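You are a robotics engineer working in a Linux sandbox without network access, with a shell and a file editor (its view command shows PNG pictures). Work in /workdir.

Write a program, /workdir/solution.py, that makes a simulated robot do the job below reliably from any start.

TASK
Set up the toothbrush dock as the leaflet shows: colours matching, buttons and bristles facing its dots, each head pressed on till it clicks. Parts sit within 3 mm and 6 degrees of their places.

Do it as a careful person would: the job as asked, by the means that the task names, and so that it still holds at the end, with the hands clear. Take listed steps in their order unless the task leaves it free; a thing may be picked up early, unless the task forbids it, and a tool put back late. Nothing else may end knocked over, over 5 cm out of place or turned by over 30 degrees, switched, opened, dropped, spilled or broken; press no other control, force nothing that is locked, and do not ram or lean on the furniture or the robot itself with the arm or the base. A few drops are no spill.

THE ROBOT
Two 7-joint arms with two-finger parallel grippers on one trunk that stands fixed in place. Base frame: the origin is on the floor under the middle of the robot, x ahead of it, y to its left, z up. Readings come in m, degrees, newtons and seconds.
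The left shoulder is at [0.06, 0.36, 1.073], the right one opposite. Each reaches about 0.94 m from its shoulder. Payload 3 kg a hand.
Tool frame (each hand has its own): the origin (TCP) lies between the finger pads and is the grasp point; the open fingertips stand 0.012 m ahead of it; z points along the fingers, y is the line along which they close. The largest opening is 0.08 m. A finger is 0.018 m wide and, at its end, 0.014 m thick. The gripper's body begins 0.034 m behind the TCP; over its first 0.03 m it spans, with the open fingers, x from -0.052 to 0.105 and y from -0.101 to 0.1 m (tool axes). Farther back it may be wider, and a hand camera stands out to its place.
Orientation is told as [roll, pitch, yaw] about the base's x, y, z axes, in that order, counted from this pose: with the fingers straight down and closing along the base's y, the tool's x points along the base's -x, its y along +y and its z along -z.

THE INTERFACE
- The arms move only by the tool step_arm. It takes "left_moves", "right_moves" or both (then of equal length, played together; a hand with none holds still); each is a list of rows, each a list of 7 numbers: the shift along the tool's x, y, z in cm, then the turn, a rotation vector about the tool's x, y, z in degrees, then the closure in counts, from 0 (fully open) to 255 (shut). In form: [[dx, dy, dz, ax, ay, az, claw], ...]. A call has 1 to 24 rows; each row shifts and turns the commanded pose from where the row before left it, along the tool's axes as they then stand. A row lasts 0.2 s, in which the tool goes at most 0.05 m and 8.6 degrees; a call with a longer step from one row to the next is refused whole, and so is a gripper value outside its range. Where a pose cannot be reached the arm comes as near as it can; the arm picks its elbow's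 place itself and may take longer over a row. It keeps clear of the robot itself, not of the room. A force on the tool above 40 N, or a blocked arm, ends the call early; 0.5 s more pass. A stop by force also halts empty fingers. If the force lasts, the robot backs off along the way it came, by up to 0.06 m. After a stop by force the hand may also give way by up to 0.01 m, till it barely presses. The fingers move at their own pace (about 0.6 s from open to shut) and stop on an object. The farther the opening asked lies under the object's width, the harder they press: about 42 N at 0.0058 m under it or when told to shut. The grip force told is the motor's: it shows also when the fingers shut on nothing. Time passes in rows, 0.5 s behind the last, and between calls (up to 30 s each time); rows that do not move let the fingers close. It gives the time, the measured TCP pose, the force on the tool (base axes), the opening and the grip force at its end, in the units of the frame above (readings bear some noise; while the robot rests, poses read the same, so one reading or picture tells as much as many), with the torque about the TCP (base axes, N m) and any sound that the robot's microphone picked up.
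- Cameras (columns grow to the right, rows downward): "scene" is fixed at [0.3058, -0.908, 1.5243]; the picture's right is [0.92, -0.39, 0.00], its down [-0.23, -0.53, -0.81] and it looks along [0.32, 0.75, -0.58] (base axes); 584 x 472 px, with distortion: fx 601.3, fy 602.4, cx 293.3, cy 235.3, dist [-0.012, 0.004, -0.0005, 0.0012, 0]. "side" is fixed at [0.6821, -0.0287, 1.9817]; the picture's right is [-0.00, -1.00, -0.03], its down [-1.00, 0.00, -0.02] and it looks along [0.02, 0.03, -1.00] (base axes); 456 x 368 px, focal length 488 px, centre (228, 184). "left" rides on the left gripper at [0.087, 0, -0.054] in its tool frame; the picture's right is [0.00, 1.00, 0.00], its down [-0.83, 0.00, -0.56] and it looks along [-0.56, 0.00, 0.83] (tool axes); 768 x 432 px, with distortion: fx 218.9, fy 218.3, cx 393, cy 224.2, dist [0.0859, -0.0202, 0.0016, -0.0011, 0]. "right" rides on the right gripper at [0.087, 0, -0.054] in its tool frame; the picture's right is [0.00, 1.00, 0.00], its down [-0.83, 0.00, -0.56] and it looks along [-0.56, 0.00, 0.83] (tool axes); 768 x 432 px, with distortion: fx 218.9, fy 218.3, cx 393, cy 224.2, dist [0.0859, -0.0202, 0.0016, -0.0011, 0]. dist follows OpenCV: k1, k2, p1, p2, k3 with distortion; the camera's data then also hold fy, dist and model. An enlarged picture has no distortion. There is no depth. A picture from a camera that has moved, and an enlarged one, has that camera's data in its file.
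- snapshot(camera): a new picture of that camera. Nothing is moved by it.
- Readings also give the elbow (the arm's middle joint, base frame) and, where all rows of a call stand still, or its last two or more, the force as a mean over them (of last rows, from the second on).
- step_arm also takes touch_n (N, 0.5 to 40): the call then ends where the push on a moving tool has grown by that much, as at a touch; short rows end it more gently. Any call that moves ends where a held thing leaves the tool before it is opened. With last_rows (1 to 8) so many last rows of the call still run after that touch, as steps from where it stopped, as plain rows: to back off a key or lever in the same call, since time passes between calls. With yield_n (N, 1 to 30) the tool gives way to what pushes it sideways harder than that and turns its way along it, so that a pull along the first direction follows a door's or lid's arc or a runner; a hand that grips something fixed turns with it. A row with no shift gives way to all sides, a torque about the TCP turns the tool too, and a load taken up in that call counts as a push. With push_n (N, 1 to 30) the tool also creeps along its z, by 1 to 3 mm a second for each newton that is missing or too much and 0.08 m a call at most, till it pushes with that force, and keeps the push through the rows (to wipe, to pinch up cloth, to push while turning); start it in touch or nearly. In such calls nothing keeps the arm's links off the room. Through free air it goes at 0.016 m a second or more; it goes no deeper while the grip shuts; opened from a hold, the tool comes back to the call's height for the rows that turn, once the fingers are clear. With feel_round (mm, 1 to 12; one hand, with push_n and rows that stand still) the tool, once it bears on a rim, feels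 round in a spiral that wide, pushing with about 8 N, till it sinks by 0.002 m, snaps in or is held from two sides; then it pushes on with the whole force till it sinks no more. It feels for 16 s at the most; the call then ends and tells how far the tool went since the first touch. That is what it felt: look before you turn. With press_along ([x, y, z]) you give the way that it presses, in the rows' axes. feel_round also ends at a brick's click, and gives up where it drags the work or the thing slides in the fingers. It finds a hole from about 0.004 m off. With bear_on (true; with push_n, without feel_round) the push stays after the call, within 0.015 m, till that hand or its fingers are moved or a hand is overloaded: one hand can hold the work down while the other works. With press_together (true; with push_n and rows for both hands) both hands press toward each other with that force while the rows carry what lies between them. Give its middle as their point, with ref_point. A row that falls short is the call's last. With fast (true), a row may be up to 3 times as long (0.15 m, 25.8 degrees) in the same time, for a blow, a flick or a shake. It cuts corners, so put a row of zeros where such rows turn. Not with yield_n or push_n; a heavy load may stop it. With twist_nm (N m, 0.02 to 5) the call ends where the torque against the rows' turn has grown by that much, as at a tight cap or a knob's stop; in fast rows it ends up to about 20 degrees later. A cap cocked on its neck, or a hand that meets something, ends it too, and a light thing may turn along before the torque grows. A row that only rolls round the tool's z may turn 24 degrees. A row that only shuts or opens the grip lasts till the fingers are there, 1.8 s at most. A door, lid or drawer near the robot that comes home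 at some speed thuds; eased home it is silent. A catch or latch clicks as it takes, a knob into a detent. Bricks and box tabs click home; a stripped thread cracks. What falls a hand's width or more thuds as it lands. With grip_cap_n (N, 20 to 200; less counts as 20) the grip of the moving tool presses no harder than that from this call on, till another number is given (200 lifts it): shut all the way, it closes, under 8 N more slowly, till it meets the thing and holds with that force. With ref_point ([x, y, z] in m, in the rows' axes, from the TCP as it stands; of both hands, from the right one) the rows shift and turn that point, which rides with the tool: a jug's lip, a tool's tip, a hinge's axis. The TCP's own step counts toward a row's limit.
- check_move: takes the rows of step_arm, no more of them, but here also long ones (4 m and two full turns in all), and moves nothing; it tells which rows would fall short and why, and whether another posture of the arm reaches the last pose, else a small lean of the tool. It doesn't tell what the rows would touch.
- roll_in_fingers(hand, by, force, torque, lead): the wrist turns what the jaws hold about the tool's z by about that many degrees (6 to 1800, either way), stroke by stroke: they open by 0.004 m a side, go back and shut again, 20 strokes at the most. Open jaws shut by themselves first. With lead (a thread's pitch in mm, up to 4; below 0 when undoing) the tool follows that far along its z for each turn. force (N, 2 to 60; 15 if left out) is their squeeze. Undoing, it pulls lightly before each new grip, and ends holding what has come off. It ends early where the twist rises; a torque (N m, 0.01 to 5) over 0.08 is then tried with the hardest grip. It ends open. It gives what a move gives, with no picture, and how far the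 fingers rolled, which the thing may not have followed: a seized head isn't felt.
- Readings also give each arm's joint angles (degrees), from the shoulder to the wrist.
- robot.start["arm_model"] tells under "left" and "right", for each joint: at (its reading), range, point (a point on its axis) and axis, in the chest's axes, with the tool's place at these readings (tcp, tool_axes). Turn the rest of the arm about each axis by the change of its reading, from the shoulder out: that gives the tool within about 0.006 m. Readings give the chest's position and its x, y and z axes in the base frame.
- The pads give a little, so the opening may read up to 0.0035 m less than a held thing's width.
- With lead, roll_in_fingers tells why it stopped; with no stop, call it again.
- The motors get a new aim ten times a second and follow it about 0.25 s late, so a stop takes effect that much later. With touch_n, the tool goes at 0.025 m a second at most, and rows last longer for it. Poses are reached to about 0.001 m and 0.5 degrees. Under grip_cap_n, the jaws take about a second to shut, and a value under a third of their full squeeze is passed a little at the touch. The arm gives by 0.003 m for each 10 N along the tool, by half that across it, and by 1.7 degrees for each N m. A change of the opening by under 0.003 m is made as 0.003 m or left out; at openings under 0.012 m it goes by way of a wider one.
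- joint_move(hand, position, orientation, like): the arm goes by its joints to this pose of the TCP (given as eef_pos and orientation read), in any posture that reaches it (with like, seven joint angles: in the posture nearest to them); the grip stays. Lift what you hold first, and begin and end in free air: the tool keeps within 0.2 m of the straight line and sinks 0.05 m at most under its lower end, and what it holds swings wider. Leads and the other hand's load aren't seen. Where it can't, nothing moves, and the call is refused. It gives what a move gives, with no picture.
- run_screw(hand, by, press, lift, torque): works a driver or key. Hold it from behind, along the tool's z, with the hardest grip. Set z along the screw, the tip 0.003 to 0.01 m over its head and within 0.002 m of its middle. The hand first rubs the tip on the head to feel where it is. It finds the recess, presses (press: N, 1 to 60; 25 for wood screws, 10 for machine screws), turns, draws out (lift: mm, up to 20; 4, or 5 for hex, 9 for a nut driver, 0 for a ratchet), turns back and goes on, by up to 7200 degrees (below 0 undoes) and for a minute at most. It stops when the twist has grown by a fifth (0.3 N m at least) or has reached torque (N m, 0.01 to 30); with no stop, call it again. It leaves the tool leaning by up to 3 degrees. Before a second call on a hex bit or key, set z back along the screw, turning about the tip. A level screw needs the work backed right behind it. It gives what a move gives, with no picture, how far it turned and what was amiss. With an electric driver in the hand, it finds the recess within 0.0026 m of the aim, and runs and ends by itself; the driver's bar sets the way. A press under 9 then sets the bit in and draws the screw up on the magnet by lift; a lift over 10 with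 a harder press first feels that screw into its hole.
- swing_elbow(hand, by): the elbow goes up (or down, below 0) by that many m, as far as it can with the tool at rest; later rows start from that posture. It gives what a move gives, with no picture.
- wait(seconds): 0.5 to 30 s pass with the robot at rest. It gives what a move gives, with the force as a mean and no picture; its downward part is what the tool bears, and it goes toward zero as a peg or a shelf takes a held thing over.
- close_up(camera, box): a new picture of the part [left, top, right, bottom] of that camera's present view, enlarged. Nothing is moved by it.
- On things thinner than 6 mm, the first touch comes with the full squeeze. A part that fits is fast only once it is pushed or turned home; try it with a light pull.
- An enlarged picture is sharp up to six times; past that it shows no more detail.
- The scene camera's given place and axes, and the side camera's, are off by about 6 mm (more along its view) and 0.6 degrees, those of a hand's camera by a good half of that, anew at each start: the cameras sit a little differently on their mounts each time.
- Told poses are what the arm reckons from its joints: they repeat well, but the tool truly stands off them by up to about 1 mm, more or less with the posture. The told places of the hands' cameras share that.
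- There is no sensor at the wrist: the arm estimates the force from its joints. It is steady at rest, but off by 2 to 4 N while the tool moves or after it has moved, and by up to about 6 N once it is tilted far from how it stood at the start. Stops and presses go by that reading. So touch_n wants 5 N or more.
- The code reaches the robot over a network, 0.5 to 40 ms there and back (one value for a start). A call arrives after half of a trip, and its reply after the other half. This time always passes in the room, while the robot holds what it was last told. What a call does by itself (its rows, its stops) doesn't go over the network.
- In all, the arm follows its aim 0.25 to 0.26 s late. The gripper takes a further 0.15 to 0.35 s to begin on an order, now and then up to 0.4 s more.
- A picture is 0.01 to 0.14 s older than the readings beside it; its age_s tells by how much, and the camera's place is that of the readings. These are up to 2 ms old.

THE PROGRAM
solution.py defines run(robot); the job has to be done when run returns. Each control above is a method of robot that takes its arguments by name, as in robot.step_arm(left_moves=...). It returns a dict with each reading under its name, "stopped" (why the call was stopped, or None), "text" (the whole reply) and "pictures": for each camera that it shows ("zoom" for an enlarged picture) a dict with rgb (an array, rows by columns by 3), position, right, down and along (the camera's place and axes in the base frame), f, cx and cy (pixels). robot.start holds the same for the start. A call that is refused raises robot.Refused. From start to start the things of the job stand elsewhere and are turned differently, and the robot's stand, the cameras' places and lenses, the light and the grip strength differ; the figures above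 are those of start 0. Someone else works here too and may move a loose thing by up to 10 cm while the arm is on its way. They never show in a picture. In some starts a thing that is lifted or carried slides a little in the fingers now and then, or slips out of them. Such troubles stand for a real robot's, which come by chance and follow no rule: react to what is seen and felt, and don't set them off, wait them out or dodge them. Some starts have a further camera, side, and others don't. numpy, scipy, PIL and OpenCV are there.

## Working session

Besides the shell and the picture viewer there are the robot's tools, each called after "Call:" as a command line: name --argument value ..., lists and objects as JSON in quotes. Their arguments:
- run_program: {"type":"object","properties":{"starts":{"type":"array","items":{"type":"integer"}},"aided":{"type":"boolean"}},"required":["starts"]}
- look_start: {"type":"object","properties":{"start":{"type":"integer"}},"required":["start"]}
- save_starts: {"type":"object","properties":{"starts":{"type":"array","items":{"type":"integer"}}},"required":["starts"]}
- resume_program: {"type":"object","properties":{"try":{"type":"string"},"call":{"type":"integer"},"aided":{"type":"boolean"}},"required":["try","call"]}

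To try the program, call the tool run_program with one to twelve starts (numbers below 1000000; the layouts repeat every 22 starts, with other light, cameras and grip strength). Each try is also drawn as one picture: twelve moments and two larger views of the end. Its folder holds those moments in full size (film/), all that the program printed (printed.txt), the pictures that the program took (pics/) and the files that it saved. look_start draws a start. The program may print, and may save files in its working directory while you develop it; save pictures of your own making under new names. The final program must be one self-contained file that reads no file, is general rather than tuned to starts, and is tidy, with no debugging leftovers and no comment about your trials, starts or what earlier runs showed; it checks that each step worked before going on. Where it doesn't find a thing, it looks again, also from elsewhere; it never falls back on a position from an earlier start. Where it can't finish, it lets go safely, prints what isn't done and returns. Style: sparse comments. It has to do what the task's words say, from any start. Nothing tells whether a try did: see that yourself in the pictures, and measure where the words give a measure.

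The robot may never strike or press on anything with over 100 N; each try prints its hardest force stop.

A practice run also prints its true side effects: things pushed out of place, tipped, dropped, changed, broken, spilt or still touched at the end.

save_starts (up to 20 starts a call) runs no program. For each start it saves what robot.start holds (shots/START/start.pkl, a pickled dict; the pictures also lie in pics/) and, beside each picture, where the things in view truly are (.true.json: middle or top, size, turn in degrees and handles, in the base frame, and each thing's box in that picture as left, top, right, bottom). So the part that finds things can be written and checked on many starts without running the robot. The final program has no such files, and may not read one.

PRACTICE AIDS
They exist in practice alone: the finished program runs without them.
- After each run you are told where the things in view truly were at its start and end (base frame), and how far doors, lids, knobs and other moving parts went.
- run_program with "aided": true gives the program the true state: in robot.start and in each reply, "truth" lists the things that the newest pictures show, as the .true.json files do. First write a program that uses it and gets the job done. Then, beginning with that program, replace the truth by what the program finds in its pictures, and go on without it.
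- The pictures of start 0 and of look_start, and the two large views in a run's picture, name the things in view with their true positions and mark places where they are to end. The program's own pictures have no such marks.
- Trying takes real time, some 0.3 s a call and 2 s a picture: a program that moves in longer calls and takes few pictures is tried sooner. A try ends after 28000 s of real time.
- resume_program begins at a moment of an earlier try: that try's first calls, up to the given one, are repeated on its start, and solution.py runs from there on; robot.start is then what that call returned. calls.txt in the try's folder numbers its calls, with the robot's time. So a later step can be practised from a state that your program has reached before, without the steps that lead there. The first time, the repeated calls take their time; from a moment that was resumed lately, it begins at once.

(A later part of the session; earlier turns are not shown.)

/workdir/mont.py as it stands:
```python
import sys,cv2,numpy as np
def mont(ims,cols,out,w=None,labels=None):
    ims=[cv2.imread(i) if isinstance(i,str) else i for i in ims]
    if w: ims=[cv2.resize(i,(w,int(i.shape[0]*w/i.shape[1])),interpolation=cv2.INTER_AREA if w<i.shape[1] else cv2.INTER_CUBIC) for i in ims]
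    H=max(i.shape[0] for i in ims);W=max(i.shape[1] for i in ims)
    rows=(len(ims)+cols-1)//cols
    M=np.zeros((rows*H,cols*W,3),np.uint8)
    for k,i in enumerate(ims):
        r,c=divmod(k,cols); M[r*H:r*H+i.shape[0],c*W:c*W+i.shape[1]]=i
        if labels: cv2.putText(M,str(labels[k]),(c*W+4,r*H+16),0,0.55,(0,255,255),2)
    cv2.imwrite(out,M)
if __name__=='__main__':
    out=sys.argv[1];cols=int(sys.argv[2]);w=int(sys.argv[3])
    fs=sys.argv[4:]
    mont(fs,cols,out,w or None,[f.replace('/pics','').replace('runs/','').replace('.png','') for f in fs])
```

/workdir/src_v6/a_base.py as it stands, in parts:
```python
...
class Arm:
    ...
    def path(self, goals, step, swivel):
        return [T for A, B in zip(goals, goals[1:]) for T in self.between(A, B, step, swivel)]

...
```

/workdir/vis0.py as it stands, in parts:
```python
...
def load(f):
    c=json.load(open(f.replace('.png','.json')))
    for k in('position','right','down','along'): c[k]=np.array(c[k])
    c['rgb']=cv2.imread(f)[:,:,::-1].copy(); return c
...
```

View /workdir/runs/047_start3012/film.png

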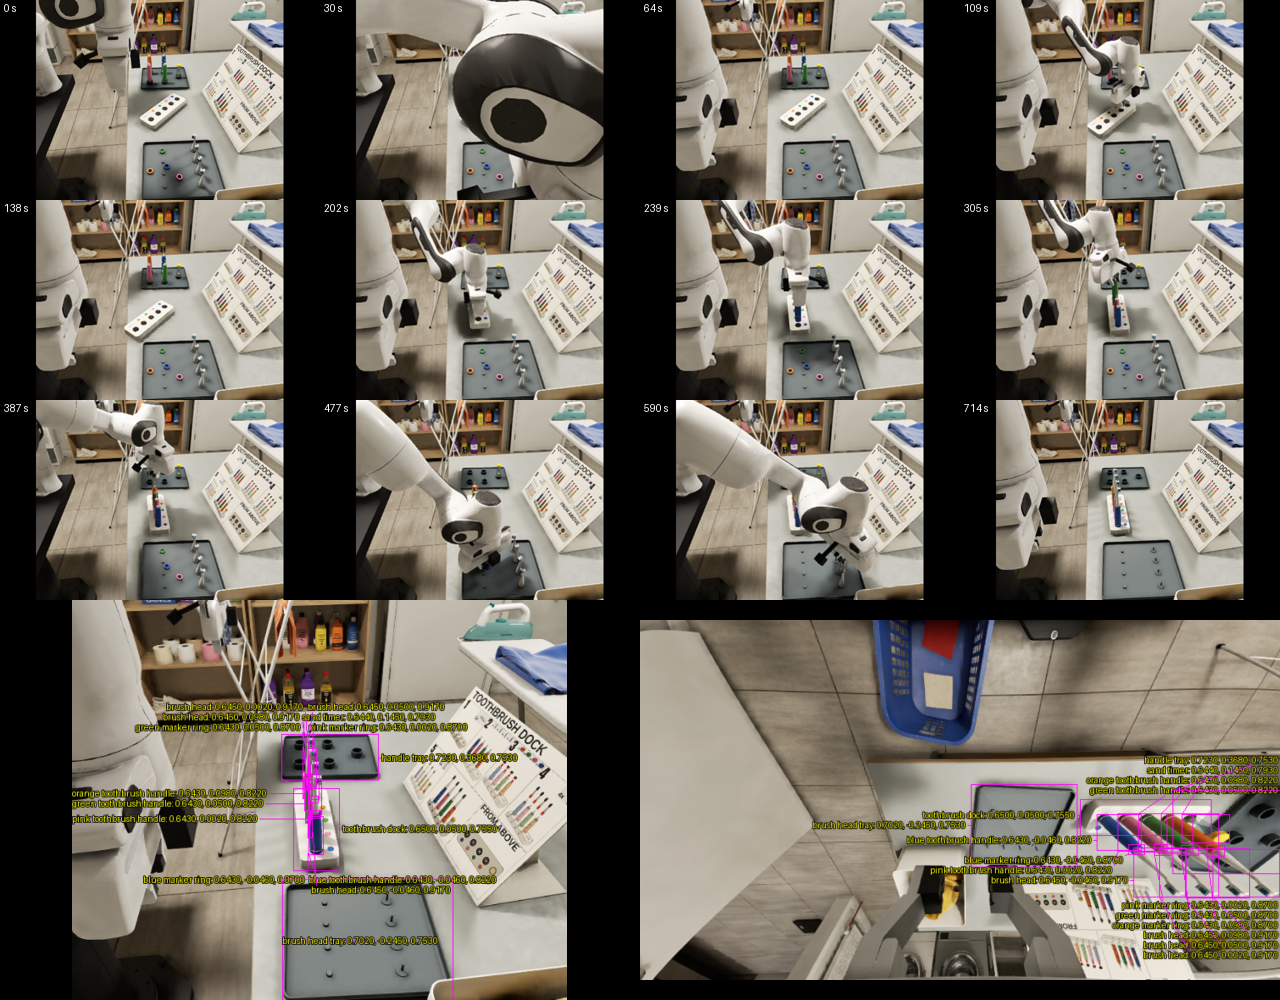

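Call:
run_program --starts '[3015,3016,3017,3018,3019,3020,3021,3022,3023,3024]' --aided false

```text
start 3015: the program ran to its end; ended at 623 s after 353 calls; force stops 0; side effects: none; picture: runs/048_start3015/film.png
truly, at the start (base frame, m): toothbrush dock middle [0.697, -0.126, 0.755], turned 16.0 degrees; blue toothbrush handle middle [0.74, 0.194, 0.82], turned -67.0 degrees; blue marker ring middle [0.71, -0.481, 0.75], turned 109.0 degrees; pink toothbrush handle middle [0.65, 0.088, 0.82], turned -132.0 degrees; pink marker ring middle [0.706, -0.363, 0.75], turned -172.0 degrees; green toothbrush handle middle [0.735, 0.084, 0.82], turned -82.0 degrees; green marker ring middle [0.656, -0.312, 0.75], turned -90.0 degrees; orange toothbrush handle middle [0.655, 0.198, 0.82], turned -42.0 degrees; orange marker ring middle [0.717, -0.42, 0.75], turned 117.0 degrees; sand timer middle [0.822, 0.135, 0.791], turned -92.0 degrees; brush head middle [0.775, -0.312, 0.792], turned -110.0 degrees; brush head middle [0.774, -0.361, 0.792], turned -75.0 degrees; brush head middle [0.774, -0.409, 0.792], turned -55.0 degrees; brush head middle [0.774, -0.456, 0.792], turned -100.0 degrees; brush head tray middle [0.716, -0.384, 0.753], turned -90.0 degrees; handle tray middle [0.737, 0.139, 0.753], turned -92.0 degrees
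truly, at the end (base frame, m): toothbrush dock middle [0.668, -0.114, 0.755], turned 45.0 degrees; blue toothbrush handle middle [0.596, -0.177, 0.822], turned 45.0 degrees; blue marker ring middle [0.595, -0.177, 0.87], turned 115.0 degrees; pink toothbrush handle middle [0.63, -0.143, 0.822], turned 45.0 degrees; pink marker ring middle [0.629, -0.143, 0.87], turned -148.0 degrees; green toothbrush handle middle [0.663, -0.109, 0.822], turned 44.0 degrees; green marker ring middle [0.663, -0.109, 0.87], turned -74.0 degrees; orange toothbrush handle middle [0.697, -0.075, 0.822], turned 44.0 degrees; orange marker ring middle [0.697, -0.076, 0.87], turned 142.0 degrees; sand timer middle [0.731, -0.042, 0.793], turned -158.0 degrees; brush head middle [0.699, -0.077, 0.918], turned 44.0 degrees; brush head middle [0.665, -0.111, 0.918], turned 45.0 degrees; brush head middle [0.631, -0.145, 0.918], turned 45.0 degrees; brush head middle [0.597, -0.179, 0.918], turned 45.0 degrees; brush head tray middle [0.716, -0.384, 0.753], turned -90.0 degrees
The dock is set up.

start 3016: the program ran to its end; ended at 668 s after 371 calls; force stops 0; side effects: none; picture: runs/048_start3016/film.png
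truly, at the start (base frame, m): toothbrush dock middle [0.756, -0.027, 0.755], turned -53.0 degrees; blue toothbrush handle middle [0.773, 0.374, 0.82], turned -82.0 degrees; blue marker ring middle [0.772, -0.29, 0.75], turned 131.0 degrees; pink toothbrush handle middle [0.659, 0.294, 0.82], turned -147.0 degrees; pink marker ring middle [0.749, -0.43, 0.744], turned -136.0 degrees; green toothbrush handle middle [0.74, 0.269, 0.82], turned -97.0 degrees; green marker ring middle [0.705, -0.218, 0.75], turned -90.0 degrees; orange toothbrush handle middle [0.691, 0.399, 0.82], turned -57.0 degrees; orange marker ring middle [0.645, -0.337, 0.75], turned -81.0 degrees; sand timer middle [0.837, 0.296, 0.791], turned -107.0 degrees; brush head middle [0.823, -0.218, 0.792], turned -110.0 degrees; brush head middle [0.823, -0.267, 0.792], turned -75.0 degrees; brush head middle [0.823, -0.315, 0.792], turned -55.0 degrees; brush head middle [0.823, -0.362, 0.792], turned -100.0 degrees; clothes airer middle [0.55, 1.0, 0.649], turned -90.0 degrees; brush head tray middle [0.765, -0.29, 0.753], turned -90.0 degrees
truly, at the end (base frame, m): toothbrush dock middle [0.681, 0.019, 0.755], turned 90.0 degrees; blue toothbrush handle middle [0.674, -0.077, 0.822], turned 91.0 degrees; blue marker ring middle [0.674, -0.077, 0.87], turned 94.0 degrees; pink toothbrush handle middle [0.674, -0.029, 0.822], turned 89.0 degrees; pink marker ring middle [0.674, -0.029, 0.87], turned -116.0 degrees; green toothbrush handle middle [0.675, 0.019, 0.822], turned 89.0 degrees; green marker ring middle [0.674, 0.019, 0.87], turned -68.0 degrees; orange toothbrush handle middle [0.674, 0.067, 0.822], turned 89.0 degrees; orange marker ring middle [0.674, 0.068, 0.87], turned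 -48.0 degrees; sand timer middle [0.674, 0.115, 0.793], turned -138.0 degrees; brush head middle [0.676, 0.067, 0.917], turned 91.0 degrees; brush head middle [0.677, 0.019, 0.918], turned 91.0 degrees; brush head middle [0.676, -0.029, 0.917], turned 91.0 degrees; brush head middle [0.676, -0.077, 0.918], turned 91.0 degrees
The dock is set up.

start 3017: the program ran to its end; ended at 656 s after 378 calls; force stops 0; side effects: none; picture: runs/048_start3017/film.png
truly, at the start (base frame, m): toothbrush dock middle [0.683, 0.009, 0.755], turned -134.0 degrees; blue toothbrush handle middle [0.703, 0.39, 0.82], turned -50.0 degrees; blue marker ring middle [0.698, -0.3, 0.75], turned 118.0 degrees; pink toothbrush handle middle [0.649, 0.262, 0.82], turned -115.0 degrees; pink marker ring middle [0.704, -0.365, 0.75], turned 11.0 degrees; green toothbrush handle middle [0.731, 0.284, 0.82], turned -65.0 degrees; green marker ring middle [0.64, -0.208, 0.75], turned -91.0 degrees; orange toothbrush handle middle [0.621, 0.369, 0.82], turned -25.0 degrees; orange marker ring middle [0.647, -0.433, 0.744], turned -93.0 degrees; sand timer middle [0.8, 0.359, 0.791], turned -75.0 degrees; brush head middle [0.758, -0.21, 0.792], turned -111.0 degrees; brush head middle [0.757, -0.259, 0.792], turned -76.0 degrees; brush head middle [0.757, -0.308, 0.792], turned -56.0 degrees; brush head middle [0.755, -0.354, 0.792], turned -101.0 degrees; brush head tray middle [0.699, -0.281, 0.753], turned -91.0 degrees; handle tray middle [0.717, 0.337, 0.753], turned -75.0 degrees
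truly, at the end (base frame, m): toothbrush dock middle [0.661, 0.0, 0.755], turned 90.0 degrees; blue toothbrush handle middle [0.654, -0.097, 0.822], turned 90.0 degrees; blue marker ring middle [0.654, -0.097, 0.87], turned 139.0 degrees; pink toothbrush handle middle [0.654, -0.049, 0.822], turned 88.0 degrees; pink marker ring middle [0.654, -0.048, 0.87], turned 42.0 degrees; green toothbrush handle middle [0.654, -0.001, 0.822], turned 88.0 degrees; green marker ring middle [0.654, 0.0, 0.87], turned -75.0 degrees; orange toothbrush handle middle [0.655, 0.048, 0.822], turned 89.0 degrees; orange marker ring middle [0.655, 0.048, 0.87], turned -51.0 degrees; sand timer middle [0.655, 0.095, 0.793], turned -105.0 degrees; brush head middle [0.657, 0.048, 0.917], turned 90.0 degrees; brush head middle [0.656, -0.001, 0.917], turned 90.0 degrees; brush head middle [0.656, -0.049, 0.917], turned 90.0 degrees; brush head middle [0.656, -0.096, 0.917], turned 90.0 degrees; brush head tray middle [0.699, -0.282, 0.753], turned -91.0 degrees; handle tray middle [0.717, 0.337, 0.753], turned -75.0 degrees
The dock is set up.

start 3018: the program ran to its end; ended at 666 s after 374 calls; force stops 0; side effects: none; picture: runs/048_start3018/film.png
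truly, at the start (base frame, m): toothbrush dock middle [0.734, -0.036, 0.755], turned -111.0 degrees; blue toothbrush handle middle [0.753, 0.31, 0.82], turned -55.0 degrees; blue marker ring middle [0.749, -0.423, 0.75], turned -143.0 degrees; pink toothbrush handle middle [0.689, 0.186, 0.82], turned -120.0 degrees; pink marker ring middle [0.655, -0.393, 0.75], turned -106.0 degrees; green toothbrush handle middle [0.773, 0.202, 0.82], turned -70.0 degrees; green marker ring middle [0.686, -0.273, 0.75], turned -88.0 degrees; orange toothbrush handle middle [0.669, 0.295, 0.82], turned -30.0 degrees; orange marker ring middle [0.729, -0.329, 0.75], turned -84.0 degrees; sand timer middle [0.846, 0.271, 0.791], turned -80.0 degrees; brush head middle [0.804, -0.267, 0.792], turned -108.0 degrees; brush head middle [0.806, -0.316, 0.792], turned -73.0 degrees; brush head middle [0.808, -0.365, 0.792], turned -53.0 degrees; brush head middle [0.81, -0.411, 0.792], turned -98.0 degrees; handle tray middle [0.763, 0.256, 0.753], turned -80.0 degrees
truly, at the end (base frame, m): toothbrush dock middle [0.661, -0.03, 0.755], turned 90.0 degrees; blue toothbrush handle middle [0.655, -0.127, 0.822], turned 90.0 degrees; blue marker ring middle [0.655, -0.127, 0.87], turned -102.0 degrees; pink toothbrush handle middle [0.654, -0.078, 0.822], turned 89.0 degrees; pink marker ring middle [0.655, -0.078, 0.87], turned -54.0 degrees; green toothbrush handle middle [0.654, -0.031, 0.822], turned 89.0 degrees; green marker ring middle [0.654, -0.031, 0.87], turned -67.0 degrees; orange toothbrush handle middle [0.655, 0.017, 0.822], turned 90.0 degrees; orange marker ring middle [0.655, 0.017, 0.87], turned -55.0 degrees; sand timer middle [0.654, 0.065, 0.793], turned -110.0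 degrees; brush head middle [0.656, 0.017, 0.919], turned 90.0 degrees; brush head middle [0.656, -0.031, 0.917], turned 90.0 degrees; brush head middle [0.656, -0.078, 0.917], turned 90.0 degrees; brush head middle [0.657, -0.126, 0.918], turned 90.0 degrees; brush head tray middle [0.749, -0.342, 0.753], turned -88.0 degrees
The dock is set up.

start 3019: the program ran to its end; ended at 669 s after 381 calls; force stops 0; side effects: none; picture: runs/048_start3019/film.png
truly, at the start (base frame, m): toothbrush dock middle [0.782, 0.06, 0.755], turned -162.0 degrees; blue toothbrush handle middle [0.773, 0.385, 0.82], turned -71.0 degrees; blue marker ring middle [0.649, -0.315, 0.75], turned 9.0 degrees; pink toothbrush handle middle [0.677, 0.284, 0.82], turned -136.0 degrees; pink marker ring middle [0.64, -0.253, 0.75], turned -168.0 degrees; green toothbrush handle middle [0.762, 0.276, 0.82], turned -86.0 degrees; green marker ring middle [0.671, -0.165, 0.75], turned -90.0 degrees; orange toothbrush handle middle [0.688, 0.394, 0.82], turned -46.0 degrees; orange marker ring middle [0.739, -0.274, 0.75], turned 27.0 degrees; sand timer middle [0.852, 0.322, 0.791], turned -96.0 degrees; brush head middle [0.79, -0.164, 0.792], turned -110.0 degrees; brush head middle [0.79, -0.213, 0.792], turned -75.0 degrees; brush head middle [0.79, -0.262, 0.792], turned -55.0 degrees; brush head middle [0.789, -0.309, 0.792], turned -100.0 degrees; handle tray middle [0.767, 0.331, 0.753], turned -96.0 degrees; brush head tray middle [0.731, -0.237, 0.753], turned -90.0 degrees
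truly, at the end (base frame, m): toothbrush dock middle [0.671, 0.041, 0.755], turned 90.0 degrees; blue toothbrush handle middle [0.665, -0.055, 0.822], turned 90.0 degrees; blue marker ring middle [0.664, -0.055, 0.87], turned 27.0 degrees; pink toothbrush handle middle [0.664, -0.007, 0.822], turned 90.0 degrees; pink marker ring middle [0.664, -0.007, 0.87], turned -158.0 degrees; green toothbrush handle middle [0.665, 0.041, 0.822], turned 88.0 degrees; green marker ring middle [0.665, 0.041, 0.87], turned -88.0 degrees; orange toothbrush handle middle [0.665, 0.089, 0.822], turned 90.0 degrees; orange marker ring middle [0.666, 0.089, 0.87], turned 69.0 degrees; sand timer middle [0.665, 0.137, 0.793], turned -126.0 degrees; brush head middle [0.667, 0.089, 0.918], turned 90.0 degrees; brush head middle [0.667, 0.041, 0.918], turned 90.0 degrees; brush head middle [0.666, -0.007, 0.917], turned 90.0 degrees; brush head middle [0.667, -0.055, 0.917], turned 91.0 degrees
The dock is set up.

start 3020: the program ran to its end; ended at 664 s after 365 calls; force stops 0; side effects: none; picture: runs/048_start3020/film.png
truly, at the start (base frame, m): toothbrush dock middle [0.737, 0.02, 0.755], turned -33.0 degrees; blue toothbrush handle middle [0.752, 0.377, 0.82], turned -79.0 degrees; blue marker ring middle [0.628, -0.323, 0.75], turned -13.0 degrees; pink toothbrush handle middle [0.643, 0.291, 0.82], turned -144.0 degrees; pink marker ring middle [0.653, -0.425, 0.744], turned -148.0 degrees; green toothbrush handle middle [0.726, 0.27, 0.82], turned -94.0 degrees; green marker ring middle [0.655, -0.218, 0.75], turned -90.0 degrees; orange toothbrush handle middle [0.669, 0.397, 0.82], turned -54.0 degrees; orange marker ring middle [0.692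, -0.332, 0.75], turned -117.0 degrees; sand timer middle [0.821, 0.304, 0.791], turned -104.0 degrees; brush head middle [0.773, -0.218, 0.792], turned -110.0 degrees; brush head middle [0.773, -0.267, 0.792], turned -75.0 degrees; brush head middle [0.773, -0.315, 0.792], turned -55.0 degrees; brush head middle [0.773, -0.362, 0.792], turned -100.0 degrees; brush head tray middle [0.715, -0.29, 0.753], turned -90.0 degrees
truly, at the end (base frame, m): toothbrush dock middle [0.67, 0.02, 0.755], turned 90.0 degrees; blue toothbrush handle middle [0.663, -0.077, 0.822], turned 89.0 degrees; blue marker ring middle [0.663, -0.076, 0.87], turned 0.0 degrees; pink toothbrush handle middle [0.663, -0.028, 0.822], turned 89.0 degrees; pink marker ring middle [0.664, -0.028, 0.87], turned -108.0 degrees; green toothbrush handle middle [0.663, 0.02, 0.822], turned 89.0 degrees; green marker ring middle [0.663, 0.02, 0.87], turned -70.0 degrees; orange toothbrush handle middle [0.663, 0.068, 0.822], turned 90.0 degrees; orange marker ring middle [0.663, 0.068, 0.87], turned -88.0 degrees; sand timer middle [0.663, 0.115, 0.793], turned -135.0 degrees; brush head middle [0.665, 0.068, 0.918], turned 90.0 degrees; brush head middle [0.665, 0.02, 0.917], turned 90.0 degrees; brush head middle [0.665, -0.028, 0.918], turned 91.0 degrees; brush head middle [0.665, -0.077, 0.918], turned 90.0 degrees; brush head tray middle [0.714, -0.29, 0.753], turned -90.0 degrees; handle tray middle [0.739, 0.324, 0.753], turned -104.0 degrees
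The dock is set up.

start 3021: the program ran to its end; ended at 656 s after 368 calls; force stops 0; side effects: none; picture: runs/048_start3021/film.png
truly, at the start (base frame, m): toothbrush dock middle [0.676, 0.007, 0.755], turned -27.0 degrees; blue toothbrush handle middle [0.744, 0.298, 0.82], turned -67.0 degrees; blue marker ring middle [0.724, -0.471, 0.744], turned 86.0 degrees; pink toothbrush handle middle [0.656, 0.191, 0.82], turned -132.0 degrees; pink marker ring middle [0.713, -0.358, 0.75], turned 12.0 degrees; green toothbrush handle middle [0.741, 0.188, 0.82], turned -82.0 degrees; green marker ring middle [0.655, -0.268, 0.75], turned -90.0 degrees; orange toothbrush handle middle [0.659, 0.301, 0.82], turned -42.0 degrees; orange marker ring middle [0.621, -0.322, 0.75], turned 178.0 degrees; sand timer middle [0.828, 0.24, 0.791], turned -92.0 degrees; brush head middle [0.773, -0.268, 0.792], turned -110.0 degrees; brush head middle [0.773, -0.317, 0.792], turned -75.0 degrees; brush head middle [0.773, -0.365, 0.792], turned -55.0 degrees; brush head middle [0.773, -0.412, 0.792], turned -100.0 degrees; brush head tray middle [0.715, -0.34, 0.753], turned -90.0 degrees; handle tray middle [0.743, 0.243, 0.753], turned -92.0 degrees
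truly, at the end (base frame, m): toothbrush dock middle [0.629, -0.04, 0.755], turned 90.0 degrees; blue toothbrush handle middle [0.623, -0.137, 0.822], turned 90.0 degrees; blue marker ring middle [0.624, -0.137, 0.87], turned 115.0 degrees; pink toothbrush handle middle [0.624, -0.088, 0.822], turned 89.0 degrees; pink marker ring middle [0.624, -0.088, 0.87], turned 43.0 degrees; green toothbrush handle middle [0.624, -0.041, 0.822], turned 89.0 degrees; green marker ring middle [0.624, -0.041, 0.87], turned -72.0 degrees; orange toothbrush handle middle [0.623, 0.008, 0.822], turned 90.0 degrees; orange marker ring middle [0.624, 0.008, 0.87], turned -151.0 degrees; sand timer middle [0.624, 0.056, 0.793], turned -121.0 degrees; brush head middle [0.625, 0.008, 0.917], turned 90.0 degrees; brush head middle [0.626, -0.041, 0.917], turned 90.0 degrees; brush head middle [0.626, -0.088, 0.918], turned 90.0 degrees; brush head middle [0.625, -0.137, 0.918], turned 90.0 degrees; brush head tray middle [0.715, -0.34, 0.753], turned -90.0 degrees
The dock is set up.

start 3022: the program ran to its end; ended at 708 s after 398 calls; force stops 0; side effects: none; picture: runs/048_start3022/film.png
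truly, at the start (base frame, m): toothbrush dock middle [0.7, -0.049, 0.755], turned 126.0 degrees; blue toothbrush handle middle [0.727, 0.349, 0.82], turned -67.0 degrees; blue marker ring middle [0.707, -0.476, 0.744], turned 72.0 degrees; pink toothbrush handle middle [0.638, 0.242, 0.82], turned -132.0 degrees; pink marker ring middle [0.596, -0.309, 0.75], turned -58.0 degrees; green toothbrush handle middle [0.723, 0.239, 0.82], turned -82.0 degrees; green marker ring middle [0.655, -0.268, 0.75], turned -90.0 degrees; orange toothbrush handle middle [0.642, 0.352, 0.82], turned -42.0 degrees; orange marker ring middle [0.721, -0.429, 0.75], turned -131.0 degrees; sand timer middle [0.81, 0.291, 0.791], turned -92.0 degrees; brush head middle [0.773, -0.268, 0.792], turned -110.0 degrees; brush head middle [0.773, -0.317, 0.792], turned -75.0 degrees; brush head middle [0.773, -0.365, 0.792], turned -55.0 degrees; brush head middle [0.773, -0.412, 0.792], turned -100.0 degrees; clothes airer middle [0.5, 0.95, 0.649], turned -90.0 degrees; brush head tray middle [0.715, -0.34, 0.753], turned -90.0 degrees
truly, at the end (base frame, m): toothbrush dock middle [0.639, 0.009, 0.755], turned 89.0 degrees; blue toothbrush handle middle [0.632, -0.087, 0.822], turned 89.0 degrees; blue marker ring middle [0.632, -0.086, 0.87], turned 112.0 degrees; pink toothbrush handle middle [0.632, -0.039, 0.822], turned 89.0 degrees; pink marker ring middle [0.632, -0.039, 0.87], turned -18.0 degrees; green toothbrush handle middle [0.633, 0.01, 0.822], turned 88.0 degrees; green marker ring middle [0.633, 0.01, 0.87], turned -70.0 degrees; orange toothbrush handle middle [0.633, 0.058, 0.822], turned 90.0 degrees; orange marker ring middle [0.632, 0.057, 0.87], turned -91.0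 degrees; sand timer middle [0.634, 0.105, 0.793], turned -122.0 degrees; brush head middle [0.635, 0.01, 0.918], turned 90.0 degrees; brush head middle [0.634, -0.039, 0.917], turned 90.0 degrees; brush head middle [0.634, -0.087, 0.917], turned 90.0 degrees; brush head middle [0.635, 0.058, 0.917], turned 90.0 degrees; brush head tray middle [0.715, -0.34, 0.753], turned -90.0 degrees; handle tray middle [0.725, 0.294, 0.753], turned -92.0 degrees
The dock is set up.

start 3023: the program ran to its end; ended at 654 s after 367 calls; force stops 0; side effects: none; picture: runs/048_start3023/film.png
truly, at the start (base frame, m): toothbrush dock middle [0.733, -0.098, 0.755], turned 12.0 degrees; blue toothbrush handle middle [0.75, 0.214, 0.82], turned -86.0 degrees; blue marker ring middle [0.616, -0.465, 0.75], turned 120.0 degrees; pink toothbrush handle middle [0.631, 0.142, 0.82], turned -151.0 degrees; pink marker ring middle [0.678, -0.475, 0.75], turned -47.0 degrees; green toothbrush handle middle [0.71, 0.111, 0.82], turned -101.0 degrees; green marker ring middle [0.601, -0.308, 0.75], turned -90.0 degrees; orange toothbrush handle middle [0.67, 0.244, 0.82], turned -61.0 degrees; orange marker ring middle [0.642, -0.386, 0.75], turned -43.0 degrees; sand timer middle [0.809, 0.132, 0.791], turned -111.0 degrees; brush head middle [0.72, -0.308, 0.792], turned -110.0 degrees; brush head middle [0.719, -0.358, 0.792], turned -75.0 degrees; brush head middle [0.719, -0.406, 0.792], turned -55.0 degrees; brush head middle [0.719, -0.453, 0.792], turned -100.0 degrees; handle tray middle [0.73, 0.162, 0.753], turned -111.0 degrees; brush head tray middle [0.661, -0.381, 0.753], turned -90.0 degrees
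truly, at the end (base frame, m): toothbrush dock middle [0.609, -0.09, 0.755], turned 90.0 degrees; blue toothbrush handle middle [0.602, -0.186, 0.822], turned 89.0 degrees; blue marker ring middle [0.603, -0.186, 0.87], turned 139.0 degrees; pink toothbrush handle middle [0.602, -0.138, 0.822], turned 90.0 degrees; pink marker ring middle [0.602, -0.138, 0.87], turned -17.0 degrees; green toothbrush handle middle [0.602, -0.09, 0.822], turned 88.0 degrees; green marker ring middle [0.602, -0.089, 0.87], turned -71.0 degrees; orange toothbrush handle middle [0.603, -0.042, 0.822], turned 89.0 degrees; orange marker ring middle [0.602, -0.042, 0.87], turned -3.0 degrees; sand timer middle [0.603, 0.006, 0.793], turned -131.0 degrees; brush head middle [0.605, -0.042, 0.918], turned 90.0 degrees; brush head middle [0.604, -0.09, 0.918], turned 91.0 degrees; brush head middle [0.605, -0.138, 0.918], turned 90.0 degrees; brush head middle [0.605, -0.186, 0.918], turned 90.0 degrees; brush head tray middle [0.661, -0.381, 0.753], turned -90.0 degrees
The dock is set up.

start 3024: the program ran to its end; ended at 629 s after 367 calls; force stops 0; side effects: none; picture: runs/048_start3024/film.png
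truly, at the start (base frame, m): toothbrush dock middle [0.707, 0.033, 0.755], turned 153.0 degrees; blue toothbrush handle middle [0.746, 0.386, 0.82], turned -72.0 degrees; blue marker ring middle [0.595, -0.206, 0.75], turned -112.0 degrees; pink toothbrush handle middle [0.648, 0.288, 0.82], turned -137.0 degrees; pink marker ring middle [0.714, -0.31, 0.75], turned 16.0 degrees; green toothbrush handle middle [0.732, 0.277, 0.82], turned -87.0 degrees; green marker ring middle [0.655, -0.168, 0.75], turned -90.0 degrees; orange toothbrush handle middle [0.662, 0.397, 0.82], turned -47.0 degrees; orange marker ring middle [0.606, -0.247, 0.75], turned 17.0 degrees; sand timer middle [0.823, 0.32, 0.791], turned -97.0 degrees; brush head middle [0.773, -0.168, 0.792], turned -110.0 degrees; brush head middle [0.773, -0.217, 0.792], turned -75.0 degrees; brush head middle [0.773, -0.265, 0.792], turned -55.0 degrees; brush head middle [0.773, -0.312, 0.792], turned -100.0 degrees; handle tray middle [0.739, 0.331, 0.753], turned -97.0 degrees; brush head tray middle [0.715, -0.24, 0.753], turned -90.0 degrees
truly, at the end (base frame, m): toothbrush dock middle [0.641, 0.05, 0.755], turned 90.0 degrees; blue toothbrush handle middle [0.635, -0.046, 0.822], turned 90.0 degrees; blue marker ring middle [0.635, -0.046, 0.87], turned -72.0 degrees; pink toothbrush handle middle [0.635, 0.002, 0.822], turned 90.0 degrees; pink marker ring middle [0.636, 0.002, 0.87], turned 56.0 degrees; green toothbrush handle middle [0.635, 0.05, 0.822], turned 89.0 degrees; green marker ring middle [0.635, 0.05, 0.87], turned -70.0 degrees; orange toothbrush handle middle [0.635, 0.099, 0.822], turned 90.0 degrees; orange marker ring middle [0.635, 0.099, 0.87], turned 65.0 degrees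; sand timer middle [0.635, 0.147, 0.793], turned -127.0 degrees; brush head middle [0.637, 0.099, 0.917], turned 90.0 degrees; brush head middle [0.637, 0.05, 0.917], turned 90.0 degrees; brush head middle [0.637, 0.002, 0.917], turned 90.0 degrees; brush head middle [0.637, -0.046, 0.917], turned 91.0 degrees; handle tray middle [0.739, 0.331, 0.753], turned -97.0 degrees; brush head tray middle [0.715, -0.24, 0.753], turned -90.0 degrees
The dock is set up.
```

```bash
cd /workdir && python3 - <<'E'
import json,glob,os
for r in ('3003','3007','3014'):
    fs=sorted(glob.glob(f'runs/047_start{r}/pics/*_zoom.json'))
    out=[]
    for f in fs:
        d=json.load(open(f)); out.append((os.path.basename(f)[:3],round(d['position'][2],2),round(d['f'])))
    print(r,len(fs),' '.join(f"{a}:{b}" for a,b,c in out))
E
```

```text
3003 76 006:1.14 008:1.14 011:1.14 015:1.14 017:1.14 020:1.14 023:1.03 025:0.96 030:1.0 034:1.0 040:1.03 042:0.96 047:1.0 051:1.0 060:0.86 075:0.86 081:0.98 092:0.96 096:0.95 102:0.99 111:0.97 121:0.95 124:0.93 130:0.97 136:0.99 146:0.97 150:0.95 155:0.99 159:0.99 166:0.97 170:0.95 175:0.99 179:0.99 184:0.87 190:1.14 192:1.14 194:1.14 200:1.14 202:1.14 204:1.14 209:0.89 217:1.01 221:0.96 227:1.01 231:0.88 239:0.99 242:0.95 247:0.99 252:0.85 260:0.99 263:0.95 269:0.99 272:0.86 279:0.97 282:0.93 288:0.97 293:0.93 302:1.05 305:1.02 319:1.06 323:0.93 332:1.06 335:1.02 350:1.06 354:0.93 361:1.05 364:1.02 377:1.06 382:0.93 390:1.05 393:1.02 406:1.06 413:0.91 420:1.02 424:0.88 430:1.02
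3007 76 010:1.14 012:1.14 015:1.14 020:1.14 022:1.14 025:1.14 030:1.03 033:0.96 038:1.0 042:1.0 048:1.03 050:0.96 055:1.0 060:1.0 064:0.86 077:0.86 081:0.99 092:0.97 095:0.94 101:0.99 107:0.97 116:0.97 120:0.94 125:0.99 129:1.0 139:1.0 142:0.96 148:1.0 155:0.96 165:0.96 168:0.93 175:0.93 181:0.97 187:0.85 195:0.99 199:0.95 205:0.99 208:0.85 216:0.99 219:0.95 225:0.99 229:0.85 238:0.99 241:0.95 246:0.99 250:0.88 262:1.14 265:1.14 267:1.14 272:1.14 274:1.14 277:1.14 280:0.84 288:0.99 291:0.95 296:0.99 299:0.93 309:1.05 312:1.02 329:1.06 334:0.93 343:1.05 346:1.02 361:1.05 365:0.93 374:1.05 377:1.02 391:1.05 396:0.93 404:1.05 407:1.02 422:1.06 428:0.91 435:1.03 440:0.88 445:1.03
3014 75 008:1.14 011:1.14 013:1.14 020:1.14 022:1.14 025:1.14 029:1.03 031:0.96 036:1.0 040:1.0 046:1.03 048:0.96 053:1.0 057:1.0 061:0.85 078:0.87 083:0.99 094:0.97 097:0.95 103:0.99 109:0.99 117:0.97 120:0.95 125:0.99 129:1.0 139:0.99 142:0.96 148:1.01 155:0.97 165:0.95 168:0.93 175:0.97 180:0.85 189:0.99 192:0.95 198:0.99 201:0.85 209:0.99 212:0.95 217:0.99 223:0.88 235:1.14 237:1.14 239:1.14 245:1.14 247:1.14 250:1.14 254:0.84 262:0.99 265:0.95 271:0.99 274:0.85 281:0.99 284:0.95 290:0.99 293:0.93 302:1.05 306:1.03 322:1.05 326:0.93 336:1.05 339:1.03 356:1.05 360:0.93 369:1.05 372:1.02 389:1.05 393:0.93 403:1.05 406:1.03 421:1.05 428:0.91 435:1.03 439:0.88 444:1.02
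```

```bash
cd /workdir && R=runs/047_start && python3 mont.py /tmp/m.png 2 760 ${R}3007/pics/250_zoom.png ${R}3007/pics/280_zoom.png ${R}3014/pics/223_zoom.png ${R}3014/pics/254_zoom.png ${R}3003/pics/184_zoom.png ${R}3003/pics/209_zoom.png && python3 - <<'E'
import json,numpy as np
from PIL import Image
for r,n in (('3007',250),('3007',280),('3014',223),('3014',254),('3003',184),('3003',209)):
    d=json.load(open(f'runs/047_start{r}/pics/{n}_zoom.json')); w,h=Image.open(f'runs/047_start{r}/pics/{n}_zoom.png').size
    ray=np.array(d['along'])+np.array(d['right'])*(w/2-d['cx'])/d['f']+np.array(d['down'])*(h/2-d['cy'])/d['f']
    p=np.array(d['position']); print(r,n,np.round(p+ray*(0.747-p[2])/ray[2],3))
E
cmp solution.py runs/048_start3024/solution.py && echo "solution.py is the build that ran"
```

```text
3007 250 [ 0.743 -0.424  0.747]
3007 280 [ 0.686 -0.482  0.747]
3014 223 [ 0.745 -0.43   0.747]
3014 254 [ 0.661 -0.489  0.747]
3003 184 [ 0.691 -0.415  0.747]
3003 209 [ 0.72  -0.367  0.747]
solution.py is the build that ran
```

View /tmp/m.png

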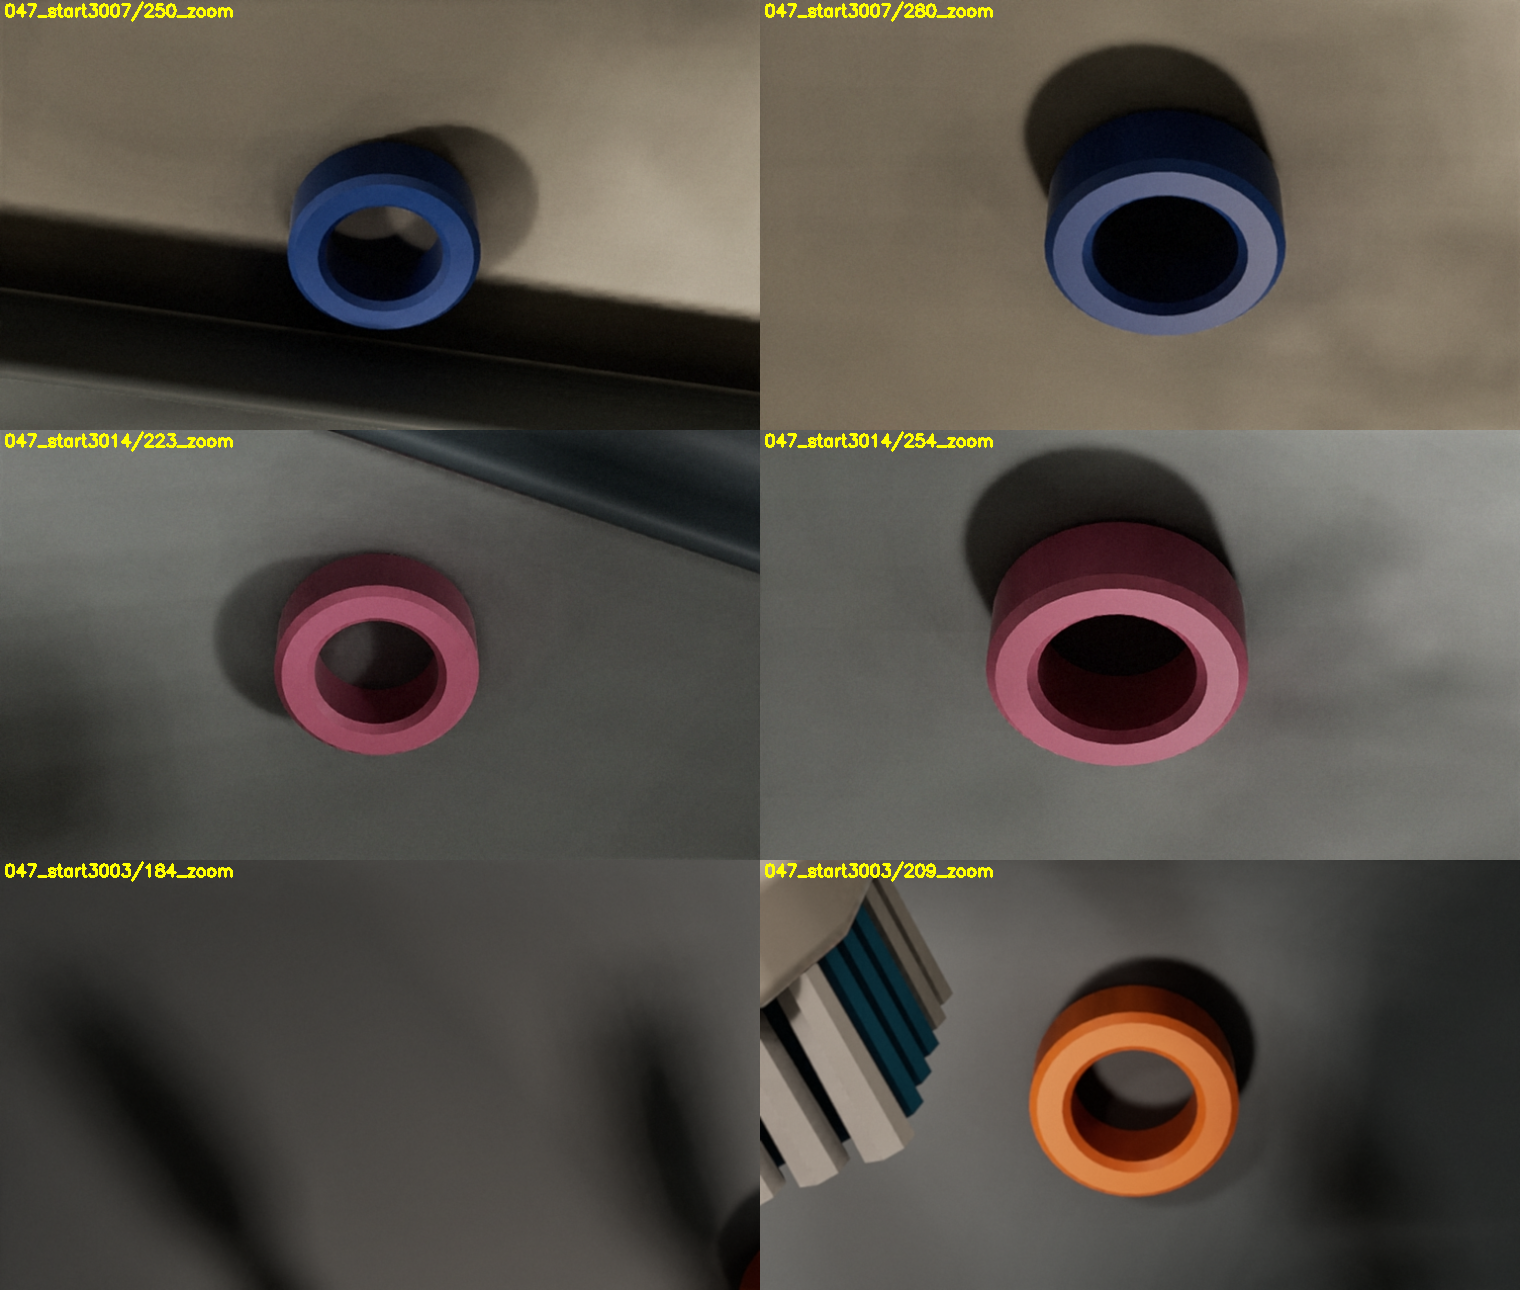

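View /workdir/runs/048_start3022/film.png

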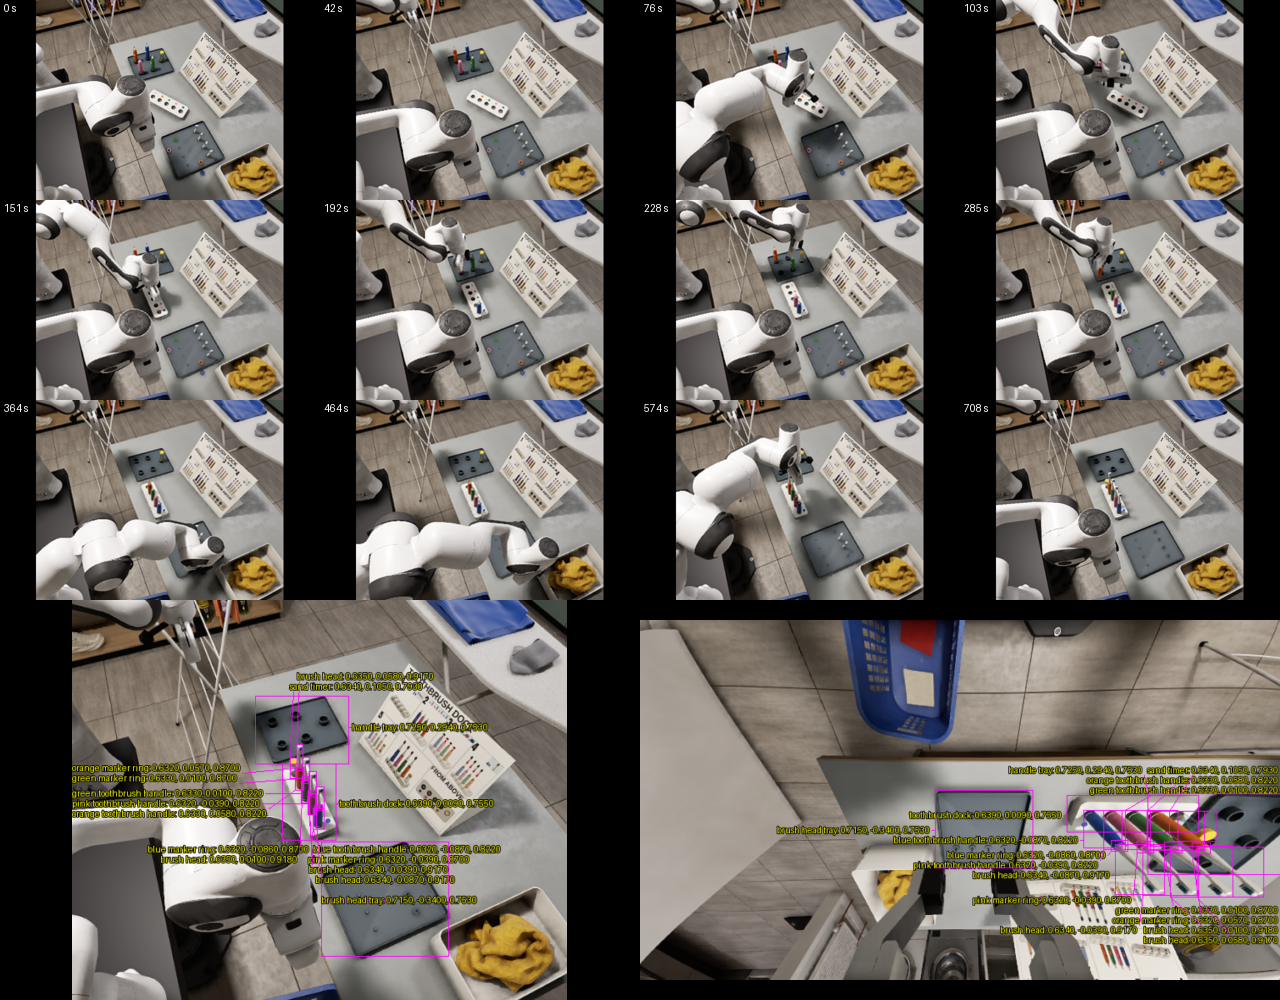

